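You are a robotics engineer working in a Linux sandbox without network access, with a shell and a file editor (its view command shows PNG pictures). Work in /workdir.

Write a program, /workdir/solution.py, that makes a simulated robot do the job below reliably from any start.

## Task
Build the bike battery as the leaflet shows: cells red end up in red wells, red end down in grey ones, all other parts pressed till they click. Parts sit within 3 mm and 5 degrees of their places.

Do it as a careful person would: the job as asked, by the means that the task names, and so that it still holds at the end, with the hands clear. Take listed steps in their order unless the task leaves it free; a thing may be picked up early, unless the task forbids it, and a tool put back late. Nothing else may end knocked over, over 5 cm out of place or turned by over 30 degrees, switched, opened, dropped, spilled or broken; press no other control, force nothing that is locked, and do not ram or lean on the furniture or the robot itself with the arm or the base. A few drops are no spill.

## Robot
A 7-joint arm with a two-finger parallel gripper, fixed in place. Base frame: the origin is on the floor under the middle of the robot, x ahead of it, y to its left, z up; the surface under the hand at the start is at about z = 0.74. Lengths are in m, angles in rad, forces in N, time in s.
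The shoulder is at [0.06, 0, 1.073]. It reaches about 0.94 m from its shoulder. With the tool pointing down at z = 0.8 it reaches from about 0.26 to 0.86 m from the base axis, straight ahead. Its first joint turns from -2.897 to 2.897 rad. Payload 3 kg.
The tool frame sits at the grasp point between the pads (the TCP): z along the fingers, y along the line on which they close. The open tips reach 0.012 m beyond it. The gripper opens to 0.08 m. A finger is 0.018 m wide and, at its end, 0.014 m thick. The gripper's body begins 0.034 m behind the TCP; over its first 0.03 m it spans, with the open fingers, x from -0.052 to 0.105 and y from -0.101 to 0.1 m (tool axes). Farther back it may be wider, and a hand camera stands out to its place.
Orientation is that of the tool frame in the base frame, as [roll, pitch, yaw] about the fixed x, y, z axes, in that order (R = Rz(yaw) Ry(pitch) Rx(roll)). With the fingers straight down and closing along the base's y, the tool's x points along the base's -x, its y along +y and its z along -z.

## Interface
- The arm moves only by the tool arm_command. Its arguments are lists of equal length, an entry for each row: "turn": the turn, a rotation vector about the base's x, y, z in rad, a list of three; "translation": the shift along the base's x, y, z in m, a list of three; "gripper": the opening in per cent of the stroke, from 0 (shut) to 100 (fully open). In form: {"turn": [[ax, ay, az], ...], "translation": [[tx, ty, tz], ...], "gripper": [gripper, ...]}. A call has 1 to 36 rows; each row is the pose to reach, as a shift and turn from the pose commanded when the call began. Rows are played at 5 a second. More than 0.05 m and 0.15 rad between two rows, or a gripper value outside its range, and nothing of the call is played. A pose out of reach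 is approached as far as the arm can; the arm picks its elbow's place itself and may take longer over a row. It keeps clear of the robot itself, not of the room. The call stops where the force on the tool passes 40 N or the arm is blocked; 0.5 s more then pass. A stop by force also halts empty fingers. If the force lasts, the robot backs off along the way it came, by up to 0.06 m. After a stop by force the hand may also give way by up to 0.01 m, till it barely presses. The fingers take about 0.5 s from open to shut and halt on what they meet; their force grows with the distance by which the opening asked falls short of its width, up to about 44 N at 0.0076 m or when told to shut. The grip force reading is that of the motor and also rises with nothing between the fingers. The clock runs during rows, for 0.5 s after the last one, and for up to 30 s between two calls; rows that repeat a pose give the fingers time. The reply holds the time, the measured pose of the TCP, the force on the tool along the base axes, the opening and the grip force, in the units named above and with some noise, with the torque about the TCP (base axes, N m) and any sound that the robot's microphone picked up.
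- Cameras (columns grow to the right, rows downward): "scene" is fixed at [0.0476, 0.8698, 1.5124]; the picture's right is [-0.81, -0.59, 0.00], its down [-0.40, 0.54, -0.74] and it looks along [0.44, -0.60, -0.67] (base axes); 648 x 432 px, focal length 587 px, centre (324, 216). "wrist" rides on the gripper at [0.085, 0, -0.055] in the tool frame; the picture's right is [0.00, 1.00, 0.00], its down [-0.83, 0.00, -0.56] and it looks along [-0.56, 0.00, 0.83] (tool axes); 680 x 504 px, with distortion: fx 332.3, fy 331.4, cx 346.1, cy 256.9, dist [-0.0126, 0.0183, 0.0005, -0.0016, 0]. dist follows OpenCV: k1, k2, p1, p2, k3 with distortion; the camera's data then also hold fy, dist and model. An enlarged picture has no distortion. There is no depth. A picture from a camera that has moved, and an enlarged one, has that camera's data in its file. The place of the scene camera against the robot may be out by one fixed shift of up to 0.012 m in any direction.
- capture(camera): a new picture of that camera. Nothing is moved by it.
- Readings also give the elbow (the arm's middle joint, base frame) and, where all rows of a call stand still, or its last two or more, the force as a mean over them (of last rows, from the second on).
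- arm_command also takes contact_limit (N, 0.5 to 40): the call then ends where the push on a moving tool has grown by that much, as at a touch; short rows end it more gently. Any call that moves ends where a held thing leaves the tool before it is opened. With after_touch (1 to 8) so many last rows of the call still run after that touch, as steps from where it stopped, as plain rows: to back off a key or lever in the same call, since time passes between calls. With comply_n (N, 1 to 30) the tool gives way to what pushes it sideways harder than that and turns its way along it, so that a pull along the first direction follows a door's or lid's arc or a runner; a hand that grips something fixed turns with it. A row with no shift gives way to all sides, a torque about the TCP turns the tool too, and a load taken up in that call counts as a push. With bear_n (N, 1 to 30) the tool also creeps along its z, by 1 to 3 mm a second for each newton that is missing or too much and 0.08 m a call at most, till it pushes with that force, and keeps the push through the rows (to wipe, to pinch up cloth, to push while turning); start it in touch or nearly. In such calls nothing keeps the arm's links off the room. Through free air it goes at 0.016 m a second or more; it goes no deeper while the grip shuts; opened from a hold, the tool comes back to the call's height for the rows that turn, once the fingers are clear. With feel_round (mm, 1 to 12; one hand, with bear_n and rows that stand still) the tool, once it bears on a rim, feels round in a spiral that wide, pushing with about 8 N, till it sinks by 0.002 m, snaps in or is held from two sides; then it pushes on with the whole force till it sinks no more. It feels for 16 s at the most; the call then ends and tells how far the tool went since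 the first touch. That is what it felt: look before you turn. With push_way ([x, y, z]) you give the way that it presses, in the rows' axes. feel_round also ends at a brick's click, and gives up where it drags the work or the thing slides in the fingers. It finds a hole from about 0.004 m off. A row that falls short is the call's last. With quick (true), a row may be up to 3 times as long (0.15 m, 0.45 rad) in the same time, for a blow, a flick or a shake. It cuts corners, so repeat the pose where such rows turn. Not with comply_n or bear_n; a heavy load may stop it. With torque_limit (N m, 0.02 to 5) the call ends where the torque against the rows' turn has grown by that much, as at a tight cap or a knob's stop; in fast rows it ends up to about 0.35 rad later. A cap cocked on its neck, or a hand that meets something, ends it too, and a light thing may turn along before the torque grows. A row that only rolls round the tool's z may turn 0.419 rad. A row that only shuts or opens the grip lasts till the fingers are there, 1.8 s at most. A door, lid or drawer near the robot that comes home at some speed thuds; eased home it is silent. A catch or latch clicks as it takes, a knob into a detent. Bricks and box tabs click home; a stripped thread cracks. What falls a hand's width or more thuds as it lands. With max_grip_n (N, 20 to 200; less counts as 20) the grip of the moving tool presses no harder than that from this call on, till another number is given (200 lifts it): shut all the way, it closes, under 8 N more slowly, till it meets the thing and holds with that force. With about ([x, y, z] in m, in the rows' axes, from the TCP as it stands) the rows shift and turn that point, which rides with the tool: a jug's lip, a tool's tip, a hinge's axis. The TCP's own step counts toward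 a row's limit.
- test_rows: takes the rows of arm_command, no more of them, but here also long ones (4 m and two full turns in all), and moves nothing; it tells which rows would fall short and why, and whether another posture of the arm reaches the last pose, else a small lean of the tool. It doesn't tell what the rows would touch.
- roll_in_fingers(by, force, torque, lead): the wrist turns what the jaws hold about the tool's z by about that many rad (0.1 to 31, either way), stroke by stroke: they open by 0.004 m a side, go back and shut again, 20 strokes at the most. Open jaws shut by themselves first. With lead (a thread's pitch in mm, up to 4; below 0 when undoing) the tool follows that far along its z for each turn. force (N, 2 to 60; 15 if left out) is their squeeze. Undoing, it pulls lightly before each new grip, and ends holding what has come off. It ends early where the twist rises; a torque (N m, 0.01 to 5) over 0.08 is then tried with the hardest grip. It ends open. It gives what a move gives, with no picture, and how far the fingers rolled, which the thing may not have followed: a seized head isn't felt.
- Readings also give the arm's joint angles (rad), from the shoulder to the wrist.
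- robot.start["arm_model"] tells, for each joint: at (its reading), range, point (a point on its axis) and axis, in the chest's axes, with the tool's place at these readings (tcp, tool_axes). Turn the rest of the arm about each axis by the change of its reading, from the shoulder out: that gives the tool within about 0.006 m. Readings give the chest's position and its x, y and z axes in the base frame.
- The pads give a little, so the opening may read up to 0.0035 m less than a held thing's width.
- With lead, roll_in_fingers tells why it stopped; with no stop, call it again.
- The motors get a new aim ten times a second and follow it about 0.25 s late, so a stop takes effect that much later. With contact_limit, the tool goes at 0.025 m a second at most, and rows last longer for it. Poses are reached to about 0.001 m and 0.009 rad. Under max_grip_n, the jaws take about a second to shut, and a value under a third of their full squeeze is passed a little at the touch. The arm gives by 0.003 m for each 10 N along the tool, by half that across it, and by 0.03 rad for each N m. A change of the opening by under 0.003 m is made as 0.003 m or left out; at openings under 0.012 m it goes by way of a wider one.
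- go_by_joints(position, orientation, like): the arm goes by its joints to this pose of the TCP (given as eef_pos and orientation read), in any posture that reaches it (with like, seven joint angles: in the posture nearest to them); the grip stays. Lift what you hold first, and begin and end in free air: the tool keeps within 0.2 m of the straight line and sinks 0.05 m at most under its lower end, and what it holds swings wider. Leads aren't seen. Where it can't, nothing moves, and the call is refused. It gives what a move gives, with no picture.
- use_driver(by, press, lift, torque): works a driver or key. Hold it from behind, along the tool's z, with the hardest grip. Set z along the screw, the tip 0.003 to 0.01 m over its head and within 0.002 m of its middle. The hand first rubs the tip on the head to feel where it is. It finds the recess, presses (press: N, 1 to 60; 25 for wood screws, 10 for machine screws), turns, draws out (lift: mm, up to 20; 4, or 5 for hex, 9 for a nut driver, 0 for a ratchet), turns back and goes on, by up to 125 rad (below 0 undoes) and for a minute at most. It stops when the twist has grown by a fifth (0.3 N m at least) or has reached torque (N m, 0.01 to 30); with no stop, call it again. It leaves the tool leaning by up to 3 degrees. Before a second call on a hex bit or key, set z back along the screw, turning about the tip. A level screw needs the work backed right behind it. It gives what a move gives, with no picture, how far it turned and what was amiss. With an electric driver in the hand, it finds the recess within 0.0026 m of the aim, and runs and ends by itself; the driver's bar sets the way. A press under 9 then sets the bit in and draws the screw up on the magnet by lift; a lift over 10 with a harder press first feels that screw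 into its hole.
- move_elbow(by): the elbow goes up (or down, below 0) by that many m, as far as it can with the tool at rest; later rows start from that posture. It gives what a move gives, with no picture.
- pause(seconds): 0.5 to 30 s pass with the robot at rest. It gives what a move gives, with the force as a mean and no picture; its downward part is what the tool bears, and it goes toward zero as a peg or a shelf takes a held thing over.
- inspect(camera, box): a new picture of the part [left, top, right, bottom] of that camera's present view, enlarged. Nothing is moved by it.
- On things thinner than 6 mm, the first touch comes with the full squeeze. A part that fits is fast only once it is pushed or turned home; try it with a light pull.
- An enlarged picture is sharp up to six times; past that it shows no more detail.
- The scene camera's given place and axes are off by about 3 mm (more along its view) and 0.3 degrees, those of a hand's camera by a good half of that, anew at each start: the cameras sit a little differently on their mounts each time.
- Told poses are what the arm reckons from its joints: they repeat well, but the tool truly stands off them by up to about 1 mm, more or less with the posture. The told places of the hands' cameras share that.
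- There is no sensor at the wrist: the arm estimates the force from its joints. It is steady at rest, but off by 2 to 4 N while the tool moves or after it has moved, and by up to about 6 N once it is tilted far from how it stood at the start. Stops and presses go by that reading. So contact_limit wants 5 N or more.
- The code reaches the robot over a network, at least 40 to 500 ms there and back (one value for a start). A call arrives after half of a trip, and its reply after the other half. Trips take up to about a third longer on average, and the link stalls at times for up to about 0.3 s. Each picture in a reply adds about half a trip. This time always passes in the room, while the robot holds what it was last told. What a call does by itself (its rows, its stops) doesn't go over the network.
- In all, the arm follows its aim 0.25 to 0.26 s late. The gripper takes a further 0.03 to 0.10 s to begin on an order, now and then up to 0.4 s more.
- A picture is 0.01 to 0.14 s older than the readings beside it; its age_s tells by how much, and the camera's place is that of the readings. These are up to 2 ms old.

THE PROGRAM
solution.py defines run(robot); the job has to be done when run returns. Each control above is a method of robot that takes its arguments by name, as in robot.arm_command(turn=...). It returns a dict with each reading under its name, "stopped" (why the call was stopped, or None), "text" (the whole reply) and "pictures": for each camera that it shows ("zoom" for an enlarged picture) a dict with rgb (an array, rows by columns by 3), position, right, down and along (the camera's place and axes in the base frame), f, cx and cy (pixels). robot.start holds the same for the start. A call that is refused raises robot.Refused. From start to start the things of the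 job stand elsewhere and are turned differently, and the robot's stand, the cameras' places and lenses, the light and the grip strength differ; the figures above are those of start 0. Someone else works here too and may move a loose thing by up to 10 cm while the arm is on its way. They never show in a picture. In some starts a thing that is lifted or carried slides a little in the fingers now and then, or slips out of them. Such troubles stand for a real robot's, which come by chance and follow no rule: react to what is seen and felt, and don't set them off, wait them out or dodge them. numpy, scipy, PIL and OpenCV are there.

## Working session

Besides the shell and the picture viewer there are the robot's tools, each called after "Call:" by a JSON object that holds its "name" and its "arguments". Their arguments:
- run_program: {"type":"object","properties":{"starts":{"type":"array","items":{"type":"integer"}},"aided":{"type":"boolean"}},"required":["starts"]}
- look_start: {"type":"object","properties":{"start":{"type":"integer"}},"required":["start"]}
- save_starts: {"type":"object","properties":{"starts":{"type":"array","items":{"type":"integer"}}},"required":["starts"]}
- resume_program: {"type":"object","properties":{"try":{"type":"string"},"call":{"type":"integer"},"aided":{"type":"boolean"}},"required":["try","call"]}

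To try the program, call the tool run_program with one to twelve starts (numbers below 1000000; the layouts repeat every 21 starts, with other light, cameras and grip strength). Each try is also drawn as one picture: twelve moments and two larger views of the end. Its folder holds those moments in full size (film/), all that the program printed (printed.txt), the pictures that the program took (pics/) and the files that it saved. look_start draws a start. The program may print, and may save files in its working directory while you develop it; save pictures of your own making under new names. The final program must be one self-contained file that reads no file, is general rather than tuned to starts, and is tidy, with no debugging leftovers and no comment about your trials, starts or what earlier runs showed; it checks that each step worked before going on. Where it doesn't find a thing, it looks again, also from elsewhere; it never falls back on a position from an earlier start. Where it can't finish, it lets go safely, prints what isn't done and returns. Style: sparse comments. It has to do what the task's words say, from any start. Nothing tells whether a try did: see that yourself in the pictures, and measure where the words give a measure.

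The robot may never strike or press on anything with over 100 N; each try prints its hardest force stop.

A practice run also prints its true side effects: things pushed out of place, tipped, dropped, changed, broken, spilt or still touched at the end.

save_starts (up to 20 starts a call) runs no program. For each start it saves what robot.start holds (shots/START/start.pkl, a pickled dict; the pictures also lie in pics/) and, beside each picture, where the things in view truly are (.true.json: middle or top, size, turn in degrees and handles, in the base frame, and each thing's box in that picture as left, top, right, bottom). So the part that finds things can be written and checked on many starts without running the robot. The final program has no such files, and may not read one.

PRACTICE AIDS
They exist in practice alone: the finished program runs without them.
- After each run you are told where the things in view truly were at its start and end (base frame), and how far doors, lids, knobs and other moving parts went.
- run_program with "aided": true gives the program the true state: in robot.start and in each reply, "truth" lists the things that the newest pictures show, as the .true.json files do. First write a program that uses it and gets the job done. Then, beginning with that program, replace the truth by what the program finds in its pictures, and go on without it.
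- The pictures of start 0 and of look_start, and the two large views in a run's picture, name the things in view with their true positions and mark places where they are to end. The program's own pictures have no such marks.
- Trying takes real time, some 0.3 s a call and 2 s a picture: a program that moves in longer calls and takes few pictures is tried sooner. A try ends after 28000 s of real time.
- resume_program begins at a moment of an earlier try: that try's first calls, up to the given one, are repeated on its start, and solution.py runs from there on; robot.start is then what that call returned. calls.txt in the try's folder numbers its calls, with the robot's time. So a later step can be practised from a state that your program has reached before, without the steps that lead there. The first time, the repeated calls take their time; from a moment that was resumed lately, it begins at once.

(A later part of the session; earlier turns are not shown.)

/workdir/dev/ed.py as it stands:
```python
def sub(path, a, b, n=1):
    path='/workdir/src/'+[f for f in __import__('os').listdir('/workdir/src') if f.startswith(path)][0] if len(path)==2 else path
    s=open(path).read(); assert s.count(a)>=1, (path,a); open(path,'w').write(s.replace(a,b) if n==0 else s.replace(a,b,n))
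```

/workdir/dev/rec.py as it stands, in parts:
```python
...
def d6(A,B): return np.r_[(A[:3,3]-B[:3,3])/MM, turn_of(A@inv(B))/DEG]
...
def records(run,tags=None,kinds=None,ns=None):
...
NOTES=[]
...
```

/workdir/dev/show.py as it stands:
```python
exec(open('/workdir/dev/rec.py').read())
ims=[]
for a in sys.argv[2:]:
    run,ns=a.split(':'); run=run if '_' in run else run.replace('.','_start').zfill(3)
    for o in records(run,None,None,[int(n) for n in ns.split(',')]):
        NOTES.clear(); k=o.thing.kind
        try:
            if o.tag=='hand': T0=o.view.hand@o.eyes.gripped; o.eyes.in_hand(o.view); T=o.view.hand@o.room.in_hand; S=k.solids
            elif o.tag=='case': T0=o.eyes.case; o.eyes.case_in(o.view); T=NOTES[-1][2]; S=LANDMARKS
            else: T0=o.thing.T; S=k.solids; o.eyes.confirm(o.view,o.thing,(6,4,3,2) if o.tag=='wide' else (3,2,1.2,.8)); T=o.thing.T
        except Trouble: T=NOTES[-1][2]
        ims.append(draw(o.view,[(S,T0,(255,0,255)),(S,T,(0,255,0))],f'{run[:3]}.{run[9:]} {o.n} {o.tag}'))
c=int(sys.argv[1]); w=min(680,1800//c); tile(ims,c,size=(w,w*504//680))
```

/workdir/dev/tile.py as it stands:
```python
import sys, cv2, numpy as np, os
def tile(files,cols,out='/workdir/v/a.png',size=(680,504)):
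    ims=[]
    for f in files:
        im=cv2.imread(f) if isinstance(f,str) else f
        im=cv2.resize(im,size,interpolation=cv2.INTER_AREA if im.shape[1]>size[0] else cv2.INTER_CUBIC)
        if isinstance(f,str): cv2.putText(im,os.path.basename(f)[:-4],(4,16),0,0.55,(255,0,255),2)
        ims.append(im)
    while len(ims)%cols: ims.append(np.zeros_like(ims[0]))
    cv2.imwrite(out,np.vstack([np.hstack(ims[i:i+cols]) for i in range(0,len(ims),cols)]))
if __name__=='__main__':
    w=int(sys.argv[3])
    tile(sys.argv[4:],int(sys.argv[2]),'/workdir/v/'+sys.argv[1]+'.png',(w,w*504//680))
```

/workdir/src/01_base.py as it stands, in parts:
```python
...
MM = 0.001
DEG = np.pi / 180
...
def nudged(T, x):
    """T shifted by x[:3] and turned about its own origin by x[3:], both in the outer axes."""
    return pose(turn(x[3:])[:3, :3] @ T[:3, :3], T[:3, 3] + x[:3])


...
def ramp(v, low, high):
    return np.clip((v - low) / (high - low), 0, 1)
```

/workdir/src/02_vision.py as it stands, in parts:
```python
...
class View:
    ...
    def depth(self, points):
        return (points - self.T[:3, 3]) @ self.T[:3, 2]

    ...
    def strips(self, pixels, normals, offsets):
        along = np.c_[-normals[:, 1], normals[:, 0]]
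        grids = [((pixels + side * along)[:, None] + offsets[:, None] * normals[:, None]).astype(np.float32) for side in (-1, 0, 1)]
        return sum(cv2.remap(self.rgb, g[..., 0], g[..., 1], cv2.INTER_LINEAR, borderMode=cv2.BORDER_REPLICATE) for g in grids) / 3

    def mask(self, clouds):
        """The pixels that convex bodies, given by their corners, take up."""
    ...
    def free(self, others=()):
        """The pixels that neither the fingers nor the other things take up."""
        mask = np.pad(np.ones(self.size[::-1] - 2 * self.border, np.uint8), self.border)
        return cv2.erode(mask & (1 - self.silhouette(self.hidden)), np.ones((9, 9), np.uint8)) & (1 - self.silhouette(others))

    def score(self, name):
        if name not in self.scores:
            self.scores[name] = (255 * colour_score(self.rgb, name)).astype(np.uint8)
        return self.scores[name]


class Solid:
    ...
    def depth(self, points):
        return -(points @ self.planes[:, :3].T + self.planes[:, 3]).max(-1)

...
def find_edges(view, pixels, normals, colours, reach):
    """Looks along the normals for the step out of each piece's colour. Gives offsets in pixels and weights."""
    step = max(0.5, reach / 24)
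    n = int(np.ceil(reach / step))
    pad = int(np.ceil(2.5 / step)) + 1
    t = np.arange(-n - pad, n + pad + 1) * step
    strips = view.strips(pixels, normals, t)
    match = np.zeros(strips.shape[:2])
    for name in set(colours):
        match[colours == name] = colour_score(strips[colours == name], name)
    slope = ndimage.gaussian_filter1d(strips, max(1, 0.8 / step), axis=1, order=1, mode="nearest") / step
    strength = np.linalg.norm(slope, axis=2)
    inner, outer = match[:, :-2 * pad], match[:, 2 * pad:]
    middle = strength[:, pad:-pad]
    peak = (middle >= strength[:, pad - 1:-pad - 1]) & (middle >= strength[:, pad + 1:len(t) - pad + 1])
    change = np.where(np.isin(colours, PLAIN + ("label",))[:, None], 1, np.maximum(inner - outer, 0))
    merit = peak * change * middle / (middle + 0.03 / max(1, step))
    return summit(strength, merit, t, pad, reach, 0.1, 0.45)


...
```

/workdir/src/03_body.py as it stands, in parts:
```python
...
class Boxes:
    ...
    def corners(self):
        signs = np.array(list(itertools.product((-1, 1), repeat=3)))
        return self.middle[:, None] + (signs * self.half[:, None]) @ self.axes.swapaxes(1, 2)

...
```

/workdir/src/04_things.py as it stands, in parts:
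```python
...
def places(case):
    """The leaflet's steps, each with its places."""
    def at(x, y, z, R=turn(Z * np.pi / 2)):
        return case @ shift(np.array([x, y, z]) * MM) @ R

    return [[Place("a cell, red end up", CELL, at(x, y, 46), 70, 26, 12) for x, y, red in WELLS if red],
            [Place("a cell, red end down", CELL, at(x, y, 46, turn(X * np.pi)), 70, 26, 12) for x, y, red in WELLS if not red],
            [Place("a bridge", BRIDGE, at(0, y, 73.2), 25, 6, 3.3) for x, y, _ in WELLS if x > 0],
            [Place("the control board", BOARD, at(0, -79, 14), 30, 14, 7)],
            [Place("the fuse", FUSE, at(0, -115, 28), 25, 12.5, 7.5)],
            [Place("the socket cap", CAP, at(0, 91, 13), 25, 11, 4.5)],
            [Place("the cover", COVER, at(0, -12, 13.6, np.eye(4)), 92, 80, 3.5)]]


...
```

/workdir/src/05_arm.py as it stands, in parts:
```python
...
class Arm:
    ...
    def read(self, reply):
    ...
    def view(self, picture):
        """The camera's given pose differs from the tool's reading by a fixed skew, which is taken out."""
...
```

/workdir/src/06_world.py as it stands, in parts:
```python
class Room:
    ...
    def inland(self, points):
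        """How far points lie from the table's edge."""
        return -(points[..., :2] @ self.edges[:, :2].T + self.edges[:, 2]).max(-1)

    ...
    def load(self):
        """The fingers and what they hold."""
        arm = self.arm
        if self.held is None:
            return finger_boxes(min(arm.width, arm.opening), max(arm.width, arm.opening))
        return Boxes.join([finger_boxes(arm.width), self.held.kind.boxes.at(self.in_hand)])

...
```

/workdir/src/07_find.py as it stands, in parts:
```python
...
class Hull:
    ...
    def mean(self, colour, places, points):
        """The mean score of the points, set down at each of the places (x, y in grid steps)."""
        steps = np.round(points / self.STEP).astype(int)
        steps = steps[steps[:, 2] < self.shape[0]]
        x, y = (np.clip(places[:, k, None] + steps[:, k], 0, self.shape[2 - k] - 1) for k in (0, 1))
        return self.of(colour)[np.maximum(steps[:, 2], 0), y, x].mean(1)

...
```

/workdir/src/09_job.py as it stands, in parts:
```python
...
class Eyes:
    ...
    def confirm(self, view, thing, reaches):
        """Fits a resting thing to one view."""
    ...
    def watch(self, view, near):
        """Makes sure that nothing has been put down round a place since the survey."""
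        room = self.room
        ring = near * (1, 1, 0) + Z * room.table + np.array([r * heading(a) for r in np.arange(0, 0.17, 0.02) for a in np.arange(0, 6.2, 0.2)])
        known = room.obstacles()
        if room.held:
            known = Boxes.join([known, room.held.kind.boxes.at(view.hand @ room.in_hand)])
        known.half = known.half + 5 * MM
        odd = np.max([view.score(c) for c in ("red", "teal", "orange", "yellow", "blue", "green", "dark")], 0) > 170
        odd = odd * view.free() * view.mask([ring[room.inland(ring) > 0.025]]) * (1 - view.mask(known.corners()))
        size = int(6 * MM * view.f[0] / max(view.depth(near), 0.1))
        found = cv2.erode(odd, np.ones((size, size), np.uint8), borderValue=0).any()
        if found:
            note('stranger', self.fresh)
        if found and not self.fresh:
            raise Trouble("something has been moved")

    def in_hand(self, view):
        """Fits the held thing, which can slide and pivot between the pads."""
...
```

View /workdir/v/a.png

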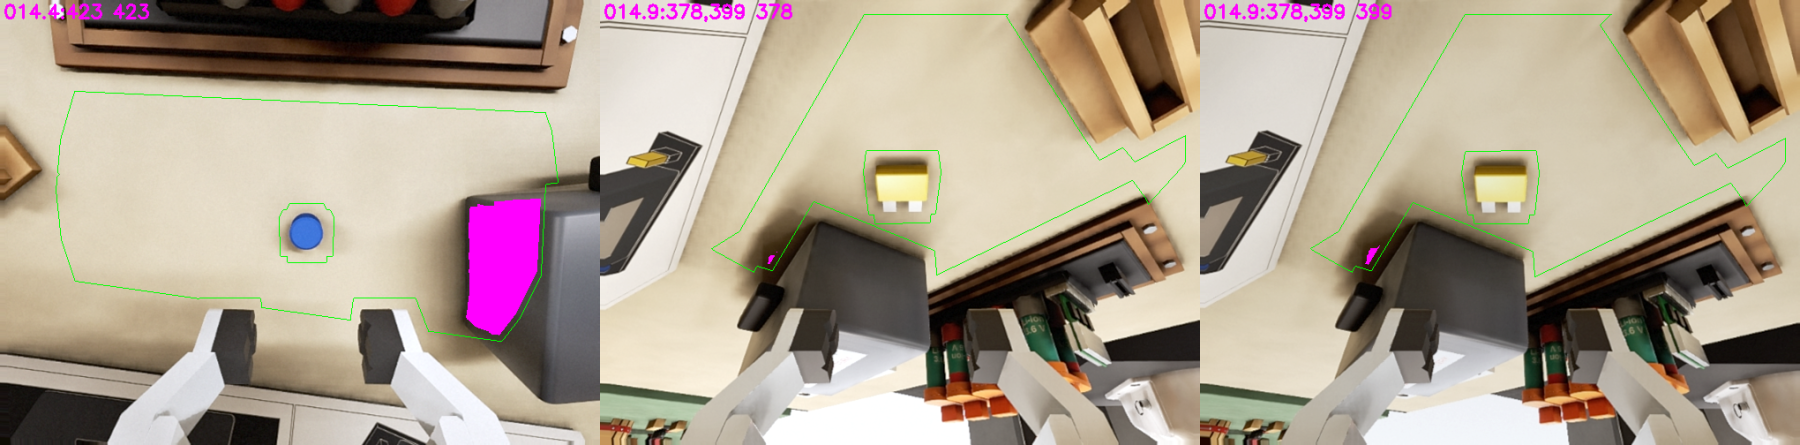

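```bash
cd /workdir; export OMP_NUM_THREADS=1 OPENBLAS_NUM_THREADS=1; python - <<'E'
exec(open('dev/ed.py').read())
sub('09','''        odd = np.max([view.score(c) for c in ("red", "teal", "orange", "yellow", "blue", "green", "dark")], 0) > 170
        odd = odd * view.free() * view.mask([ring[room.inland(ring) > 0.025]]) * (1 - view.mask(known.corners()))
        size = int(6 * MM * view.f[0] / max(view.depth(near), 0.1))
        found = cv2.erode(odd, np.ones((size, size), np.uint8), borderValue=0).any()
''','''        bare = view.free() * view.mask([ring[room.inland(ring) > 0.025]]) * (1 - view.mask(known.corners()))
        found = False
        for colour in ("red", "teal", "orange", "yellow", "blue", "green", "dark"):
            size = int((14 if colour == "dark" else 6) * MM * view.f[0] / max(view.depth(near), 0.1))
            found |= cv2.erode(bare * (view.score(colour) > 170), np.ones((size, size), np.uint8), borderValue=0).any()
''')
sub('04','92, 80, 3.5)','92, 80, 5.5)')
E
grep -h "hand moved\|slide\|PLAN the cover" runs/014_start[489]/log.txt | awk '/PLAN the cover/{p=1} /PLAN a/{p=0} p' | grep -A3 "home=True" | cut -c1-150 | head -20; python dev/show.py 3 014.1:569,572,582,551,532,537
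```

```text
[542] t=791 PLAN the cover 0.0 w12 t0o8>t0o8 home=True from [ -32.26 -436.78    0.  ]
  [553] hand moved [ 1.17 -0.04 -0.21  0.01  0.33 -0.05] share 0.95 like 1.00
  [556] hand moved [ 1.2  -0.02 -0.16  0.    0.35 -0.07] share 0.72 like 1.00
  [50] hand moved [ 0.15  0.12 -0.02  0.   -0.21  0.04] share 1.00 like 0.65
--
[478] t=700 PLAN the cover 0.0 w12 t0o8>t0o8 home=True from [ -68.22 -295.99    0.  ]
  [489] hand moved [-0.36  0.46 -0.26 -0.1  -0.08  0.03] share 0.79 like 1.00
  [491] hand moved [-0.19  0.44 -0.16 -0.1   0.02  0.03] share 0.56 like 1.00
  [47] hand moved [ 0.19  0.16  0.22 -0.26  0.09  0.  ] share 1.00 like 0.94
--
[463] t=719 PLAN the cover 0.0 w12 t0o8>t0o8 home=True from [ -85.15 -349.55    0.  ]
  [474] hand moved [-0.21  0.03 -0.65 -0.   -0.03  0.03] share 0.56 like 1.00
  [477] hand moved [-0.06  0.05 -0.59 -0.01  0.    0.06] share 0.40 like 1.00
```

View /workdir/v/a.png

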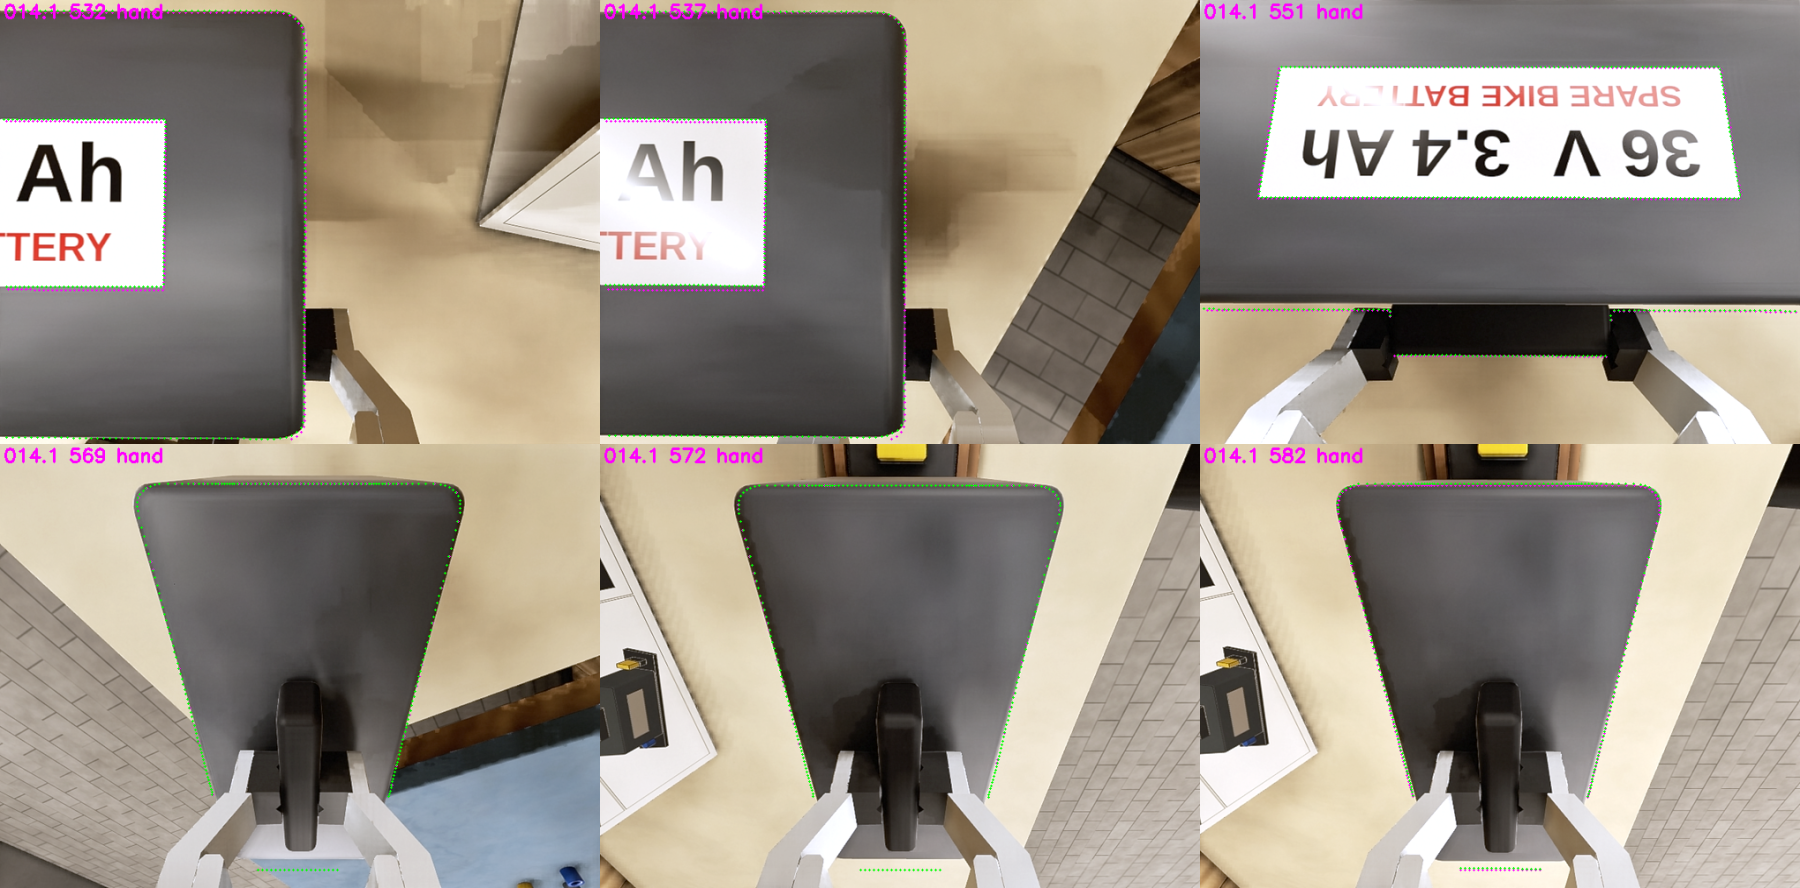

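```bash
cd /workdir; export OMP_NUM_THREADS=1 OPENBLAS_NUM_THREADS=1; cat > dev/r2.py <<'E'
exec(open('/workdir/dev/rec.py').read())
for run in sys.argv[2:]:
  g=None
  for o in records(run,('hand','wide','close'),[sys.argv[1]]):
    NOTES.clear()
    if o.tag=='hand':
        if g is None: g=o.eyes.gripped
        if run=='014_start1' and o.n>=569: g=o.eyes.gripped=pickle.load(open('/tmp/g569.pkl','rb')) 
        g=o.eyes.gripped; o.eyes.in_hand(o.view); n=NOTES[-1]
        print(run,o.n,'hand',d6(n[2],g),f'{n[3]:.2f}',NOTES[0][:3] if len(NOTES)>1 else '')
    else:
        T=o.thing.T
        try: o.eyes.confirm(o.view,o.thing,(6,4,3,2) if o.tag=='wide' else (3,2,1.2,.8))
        except Trouble as e: print(run,o.n,e)
        n=NOTES[0]; print(run,o.n,o.tag,d6(n[2],T),f'{n[3]:.2f}')
E
python - <<'E'
exec(open('/workdir/dev/rec.py').read())
for o in records('014_start1',['hand'],None,[569]):
    g=nudged(o.eyes.gripped,-np.r_[np.array([-2.66,-0.11,-1.23])*MM,np.array([0.02,-2.15,0.12])*DEG]); pickle.dump(g,open('/tmp/g569.pkl','wb')); print(g)
E
ls runs/*/fits.pkl; python dev/r2.py cover 014_start1 014_start4 014_start8 014_start9 > /tmp/a.txt
python - <<'E'
exec(open('dev/ed.py').read())
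sub('02','''    merit = peak * change * middle''','''    paler = ramp(strips[:, 2 * pad:].mean(2) - strips[:, :-2 * pad].mean(2), 0.02, 0.08)
    change = np.maximum(change, 0.6 * paler * (colours == "dark")[:, None])
    merit = peak * change * middle''')
E
python dev/r2.py cover 014_start1 014_start4 014_start8 014_start9 > /tmp/b.txt; paste /tmp/a.txt /tmp/b.txt | sed 's/014_start//g'
```

```text
[[-0.  -1.  -0.   0. ]
 [-1.   0.   0.  -0. ]
 [-0.   0.  -1.   0.1]
 [ 0.   0.   0.   1. ]]
runs/013_start0/fits.pkl
runs/013_start2/fits.pkl
runs/014_start1/fits.pkl
runs/014_start3/fits.pkl
runs/014_start4/fits.pkl
runs/014_start5/fits.pkl
runs/014_start8/fits.pkl
runs/014_start9/fits.pkl
runs/015_start4/fits.pkl
runs/016_start4/fits.pkl
1 523 wide [ 0.1   0.1   0.09  0.   -0.   -0.19] 0.98	1 523 wide [ 0.1   0.1   0.09  0.    0.   -0.19] 0.98
1 525 close [ 0.03  0.38  0.02 -0.    0.   -0.01] 0.96	1 525 close [ 0.03  0.38  0.02  0.   -0.   -0.01] 0.96
1 532 hand [ 0.28 -0.17  0.53 -0.08 -0.11 -0.06] 0.80 	1 532 hand [ 0.27 -0.17  0.49 -0.07 -0.15 -0.07] 0.90 
1 537 hand [ 0.22 -0.16  0.83 -0.17 -0.33 -0.07] 0.94 	1 537 hand [ 0.22 -0.16  0.83 -0.15 -0.33 -0.07] 0.99 
1 544 wide [-0.29 -0.37  0.03  0.    0.    0.11] 0.84	1 544 wide [-0.3  -0.38  0.02  0.    0.    0.12] 0.88
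1 546 close [-0.03 -0.22  0.01  0.    0.    0.07] 0.84	1 546 close [-0.03 -0.23  0.01  0.    0.    0.08] 0.89
1 551 hand [-0.19 -0.02  0.39 -0.07 -0.18 -0.02] 0.85 	1 551 hand [-0.19 -0.02  0.39 -0.07 -0.18 -0.02] 0.85 
1 553 hand [-0.16 -0.02  0.41 -0.07 -0.17 -0.01] 0.84 	1 553 hand [-0.15 -0.02  0.41 -0.06 -0.16 -0.01] 0.88 
1 560 wide [-1.14 -1.39  0.44  0.   -0.    0.09] 0.87	1 560 wide [-1.14 -1.39  0.44  0.   -0.    0.09] 0.86
1 562 close [ 0.3   0.69  0.53  0.   -0.    0.01] 0.90	1 562 close [ 0.3   0.69  0.53  0.   -0.    0.01] 0.91
1 569 hand [-0.66 -0.02  0.03  0.   -0.21  0.06] 0.45 	1 569 hand [ 0.47 -0.04  0.1   0.01 -0.11  0.08] 0.80 
1 572 hand [-0.08 -0.15  0.22  0.03 -0.02  0.16] 0.51 	1 572 hand [-0.09 -0.15  0.22  0.03 -0.02  0.16] 0.53 
1 582 hand [-0.33 -0.08  0.48  0.02 -0.3   0.14] 0.61 	1 582 hand [-0.33 -0.08  0.48  0.02 -0.3   0.14] 0.61 
4 527 wide [-0.59 -0.25  0.37  0.   -0.    0.01] 0.96	4 527 wide [-0.57 -0.24  0.36 -0.   -0.    0.01] 0.96
4 529 close [-0.38 -0.14 -0.19 -0.    0.   -0.11] 0.97	4 529 close [-0.36 -0.11 -0.19  0.    0.   -0.06] 0.97
4 536 hand [-0.03  0.18  0.07 -0.09 -0.01 -0.01] 1.00 	4 536 hand [-0.03  0.18  0.07 -0.09 -0.01 -0.01] 1.00 
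4 538 hand [-0.2   0.12  0.14 -0.07  0.    0.  ] 1.00 	4 538 hand [-0.2   0.12  0.14 -0.07  0.    0.  ] 1.00 
4 544 wide [ 0.42  0.04  0.31  0.   -0.    0.04] 0.77	4 544 wide [ 0.42  0.04  0.31  0.   -0.    0.04] 0.77
4 546 close [-0.17 -0.49  0.22  0.   -0.    0.03] 0.76	4 546 close [-0.17 -0.49  0.21  0.   -0.    0.03] 0.81
4 553 hand [ 1.17 -0.03 -0.21  0.01  0.33 -0.05] 0.95 	4 553 hand [ 1.01 -0.06 -0.3   0.01  0.23 -0.04] 0.96 
4 556 hand [ 1.2  -0.02 -0.16  0.    0.35 -0.07] 0.72 	4 556 hand [ 1.15 -0.01 -0.19 -0.    0.32 -0.08] 0.73 
8 419 wide [-0.52  0.13  0.31  0.   -0.    0.14] 0.77	8 419 wide [-0.49  0.25  0.24 -0.    0.    0.19] 0.95
8 421 close [-0.24 -0.28  0.13 -0.    0.    0.04] 0.83	8 421 close [-0.23 -0.22  0.11  0.    0.    0.06] 0.88
8 428 hand [-0.25 -0.68 -0.    0.02 -0.05  0.24] 1.00 	8 428 hand [-0.25 -0.67  0.    0.02 -0.05  0.24] 1.00 
8 430 hand [-0.3  -0.79  0.11  0.03 -0.04  0.28] 0.78 	8 430 hand [-0.33 -0.76  0.14  0.02 -0.04  0.27] 0.79 
8 480 wide [ 0.33  0.56  0.38 -0.   -0.   -0.09] 0.89	8 480 wide [ 0.33  0.56  0.38 -0.   -0.   -0.09] 0.89
8 482 close [-0.49 -0.85  0.6   0.    0.    0.06] 0.98	8 482 close [-0.49 -0.85  0.6   0.    0.    0.06] 0.98
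8 489 hand [-0.35  0.46 -0.26 -0.1  -0.08  0.03] 0.79 	8 489 hand [-0.35  0.46 -0.26 -0.1  -0.08  0.03] 0.79 
8 491 hand [-0.19  0.44 -0.16 -0.09  0.02  0.03] 0.56 	8 491 hand [-0.19  0.44 -0.16 -0.09  0.02  0.03] 0.56 
9 424 wide [-0.23  0.16  0.16  0.   -0.   -0.14] 1.00	9 424 wide [-0.23  0.16  0.16  0.   -0.   -0.14] 1.00
9 426 close [ 0.13  0.08 -0.02 -0.    0.   -0.04] 1.00	9 426 close [ 0.13  0.08 -0.02 -0.    0.   -0.04] 1.00
9 432 hand [ 0.01 -0.08  0.45  0.01 -0.25 -0.04] 0.96 	9 432 hand [ 0.02 -0.08  0.44  0.01 -0.24 -0.04] 0.98 
9 435 hand [ 0.17 -0.07  0.49  0.   -0.25 -0.04] 0.96 	9 435 hand [ 0.18 -0.07  0.48  0.01 -0.23 -0.04] 1.00 
9 466 wide [ 0.53 -0.16  0.18  0.   -0.   -0.32] 0.82	9 466 wide [ 0.53 -0.16  0.18  0.   -0.   -0.32] 0.82
9 468 close [ 0.18  0.06 -0.01 -0.    0.    0.24] 0.77	9 468 close [ 0.18  0.06 -0.01 -0.    0.    0.24] 0.77
9 474 hand [-0.21  0.03 -0.65 -0.   -0.03  0.03] 0.56 	9 474 hand [-0.21  0.04 -0.65 -0.   -0.02  0.03] 0.57 
9 477 hand [-0.07  0.05 -0.59 -0.01  0.    0.06] 0.39 	9 477 hand [-0.14  0.05 -0.6  -0.01 -0.01  0.06] 0.47 
```

```bash
cd /workdir; export OMP_NUM_THREADS=1 OPENBLAS_NUM_THREADS=1; cat dev/common.py dev/map.py dev/d3.py | head -120; (python dev/p1.py 6 > /tmp/p6.txt &  python dev/p1.py 7 > /tmp/p7.txt; wait); cat /tmp/p6.txt /tmp/p7.txt
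```

```text
import glob, pickle, sys, time
for f in sorted(glob.glob('/workdir/src/0*.py')): exec(compile(open(f).read(), f, 'exec'))
sys.path.insert(0,'/workdir/dev')
from tile import tile
np.set_printoptions(precision=2,suppress=True,linewidth=200)
def mkview(d, width=0.08, gains=np.ones(3)):
    G=d['given']
    v = View(dict(rgb=d['rgb'],f=d['f'][0],fy=d['f'][1],cx=d['c'][0]+.5,cy=d['c'][1]+.5,dist=d['dist'],down=G[:3,1],along=G[:3,2],position=G[:3,3]),gains)
    v.T,v.told,v.hand=d['T'],d['told'],d['hand']; v.width=width; v.hidden=[(finger_solids(width), v.hand)]
    return v
def bgr(v): return np.ascontiguousarray((v.rgb[:,:,::-1]*255).clip(0,255).astype(np.uint8))
def draw(v,solids,T,others=(),im=None,col=(255,255,0)):
    if im is None: im=bgr(v)
    pts,n,k=outline(v,solids,T,others,3)
    for u in v.project(apply(T,pts)): cv2.circle(im,tuple(np.int32(u*16)),12,col,-1,cv2.LINE_AA,4)
    return im
def survey(s):
    d=glob.glob(f'/workdir/runs/00[89]_start{s}/log.pkl')[0]
    B,C,log=pickle.load(open(d,'rb'))
    V=[]
    for t,x in log:
        v=mkview(x,gains=balance(log[0][1]['rgb'])); v.tag=t; V.append(v)
    import os
    f=f'/workdir/dev/cal{s}.pkl'
    if not os.path.exists(f):
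        for v in V: v.T=v.told
        pickle.dump(calibrate(V,B)[:2],open(f,'wb'))
    B,C=pickle.load(open(f,'rb'))
    for v in V: v.T=v.told@C
    return B,C,V
def truth(s):
    import json
    out=[]
    for f in glob.glob(f'/workdir/shots/{s}/pics/*.true.json'):
        for t in json.load(open(f))['things']:
            if not any(o['name']==t['name'] and o['centre']==t['centre'] for o in out): out.append(t)
    return out
def rect(v,T,xr,yr,z,res):
    xs=np.arange(xr[0],xr[1],res); ys=np.arange(yr[0],yr[1],res)
    G=np.stack(list(np.meshgrid(xs,ys,indexing='ij'))+[np.full((len(xs),len(ys)),z)],-1)*MM
    u=v.project(apply(T,G)).astype(np.float32)
    return cv2.remap(bgr(v),u[...,0],u[...,1],cv2.INTER_CUBIC)
def shapefit(views,make,x0,T,slack,xs,reaches,others=()):
    x0=np.array(x0,float); xs=np.array(xs,float); n=len(x0)
    for reach in reaches:
        S=make(x0); dS=[make(x0+np.eye(n)[i]*0.01) for i in range(n)]
        seen=[]
        for iv,v in enumerate(views):
            m=measure(v,S,T,others,reach)
            if not m: continue
            allp=np.vstack([s.points for s in S if s.colour]); dall=np.stack([(np.vstack([s.points for s in d if s.colour])-allp)/1e-5 for d in dS],-1)
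            sc=max(v.depth(T[:3,3]),0.03)/v.f[0]
            _,_,piece=outline(v,S,T,others,max(2.5,0.5*MM/sc))
            own=np.concatenate([np.full(len(s.points),k) for k,s in enumerate(S) if s.colour])
            d=np.linalg.norm(m[0][:,None]-allp[None],axis=2)+(piece[:,None]!=own[None])*1
            i0=d.argmin(1); a=allp[i0]; e=m[0]-a; f=allp[None]-a[:,None]
            L=np.linalg.norm(f,axis=2)+1e-12
            bad=np.linalg.norm(e,axis=1)[:,None]+d-L+(L<1e-9); i1=bad.argmin(1); t=(np.linalg.norm(e,axis=1)/L[np.arange(len(i1)),i1]).clip(0,1)[:,None,None]
            seen.append((v,m,dall[i0]*(1-t)+dall[i1]*t))
        def misses(x):
            M=nudged(T,x[:6])
            return np.concatenate([((v.project(apply(M,m[0]+dp@x[6:]))*m[1]).sum(1)-m[2])*m[4] for v,m,dp in seen])
        w=np.concatenate([m[3] for _,m,_ in seen])
        x,left=solve(misses,w,np.r_[slack,xs*MM],np.zeros(6+n),max(reach/4,2e-4))
        T=nudged(T,x[:6]); x0=x0+x[6:]/MM
    k=w>0.2
    print('pose',T[:3,3]*1000,Rotation.from_matrix(T[:3,:3]).as_euler('xyz',degrees=True),'x',x0,'found',k.mean().round(2),'mad mm',(np.median(np.abs(left[k]))/MM).round(3))
    return x0,T
KINDS={k.name:k for k in (CASE,CELL,BRIDGE,BOARD,FUSE,CAP,COVER,TRAY,STAND,LEAFLET)}
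def world(s):
    B,C,L,mask,origin=pickle.load(open(f'/workdir/dev/world{s}.pkl','rb'))
    things=[]
    for n,T,l in L:
        t=Thing(KINDS[n],T); t.level=l; things.append(t)
    return B,C,things,mask,origin
def crops(S,p,r,things=(),n=8,size=200):
    row=[]
    for v in S:
        u=v.project(p[None])[0]
        if v.inside(u,0):
            im=bgr(v); w=int(2*r*v.f[0]/v.depth(p)); k=size/w
            im=cv2.warpAffine(im,np.array([[k,0,size/2-k*u[0]],[0,k,size/2-k*u[1]]]),(size,size),flags=cv2.INTER_CUBIC)
            for t in things:
                pts,_,_=outline(v,t.kind.solids,t.T,(),3)
                for q in v.project(apply(t.T,pts)): cv2.circle(im,tuple(np.int32((q-u)*k+size/2)),1,(255,0,255),-1)
            row.append(im)
    return (row+[np.zeros((size,size,3),np.uint8)]*n)[:n]
__name__='x'
exec(open('/workdir/dev/p1.py').read())
COL={CELL:(120,160,0),BRIDGE:(0,128,255),BOARD:(0,120,0),FUSE:(0,200,230),CAP:(255,0,0),COVER:(60,60,60),TRAY:(170,170,170),STAND:(60,120,170),LEAFLET:(200,100,200),CASE:(0,0,160)}
def topmap(B,room,k=330):
    im=np.full((int(0.8*k),int(1.36*k),3),245,np.uint8); Bi=inv(B)
    def px(p):
        p=apply(Bi,p); return np.c_[(0.68-p[:,1])*k,(0.55-p[:,0])*k].astype(np.int32)
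    c=np.array(list(itertools.product((-1,1),repeat=3)))
    for t in room.things:
        b=t.boxes()
        for m,A,h in zip(b.middle,b.axes,b.half):
            cv2.polylines(im,[cv2.convexHull(px(m+(c*h)@A.T))],True,COL[t.kind],1,cv2.LINE_AA)
    cv2.circle(im,tuple(px(room.kin.shoulder[None])[0]),int(0.8*k),(200,200,200),1,cv2.LINE_AA)
    return im
if __name__=='x' and sys.argv[0].endswith('map.py'):
    ims=[]
    for s in map(int,sys.argv[1:]):
        im=topmap(*mkroom(s)); cv2.putText(im,str(s),(5,20),0,0.6,(0,0,0),1); ims.append(cv2.copyMakeBorder(im,1,1,1,1,0))
    while len(ims)%3: ims.append(ims[0]*0)
    cv2.imwrite('/workdir/v/a.png',np.vstack([np.hstack(ims[i:i+3]) for i in range(0,len(ims),3)]))
exec(open('/workdir/dev/common.py').read())
names={CELL:'battery cell',BRIDGE:'cell bridge',BOARD:'control board'}
for s in map(int,sys.argv[1:]):
    B,C,V=survey(s); S=[v for v in V if v.tag!='cal']; t0=time.time()
    H=Hull(S,B,(-0.27,-0.72,0),(0.54,0.72,0.1)); tr=truth(s)
    m=np.argwhere(H.top)*3; line=f'{s} {B[2,3]/MM:.1f} {C[:3,3]/MM} {turn_of(C)/DEG} table x {m[:,1].min()-270} {m[:,1].max()-270} y {m[:,0].min()-720} {m[:,0].max()-720}'
    known=[Thing(CASE,B)]
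    for k,n in ((LEAFLET,1),(COVER,1),(TRAY,1),(STAND,1),(CELL,10),(BRIDGE,5),(FUSE,1),(CAP,1),(BOARD,1)):
        LOG.clear(); new=locate(H,k,n,known); 
        if k not in FURNITURE: [levelled(t,B[2,3],known) for t in new]
        known+=new
        if k is COVER: H.look_past([(t.kind.solids,t.T) for t in known[1:]])
        line+=f' | {k.name[-5:]} {len(new)}/{len(LOG)} {min(l[3] for l in LOG):.2f}'+(f' L{sum(not t.level for t in new)}' if k not in FURNITURE and not all(t.level for t in new) else '')
6: 0.0 0.0 0.0 0.0 0.2 1.2 1.2 1.2 1.2 1.2 b0.0 b0.1 b0.0 b0.6 b1.0 ard(2.3 w50 t0o8>t0o8) use!FAIL cap(1.2 w20 t23o8>t23o8) ver(9.7 w3 t35o8>t35o8)(4.4 w70 t45o5>t45o5)(0.0 w12 t0o8>t0o8) 30s 3s
7: 0.0 0.0 0.0 0.3 0.5 1.2 1.2 1.2 1.2 1.2 b0.0 b0.0 b0.0 b0.6 b0.0 ard(2.3 w50 t0o8>t0o8) use!FAIL cap<1cover(4.9 w70 t15o5>t75o5)(1.2 w20 t23o8>t23o8) ver(0.0 w12 t0o8>t0o8) 33s 10s
```

```bash
cd /workdir; export OMP_NUM_THREADS=1 OPENBLAS_NUM_THREADS=1; sed -i 's/def topmap(B,room,k=330)/def topmap(B,room,k=440)/' dev/map.py; python dev/map.py 6 7 0 1 2 3 4 5 8 9 10 11 12 13 14 15 16 17 18 19
```

```text
(no output)
```

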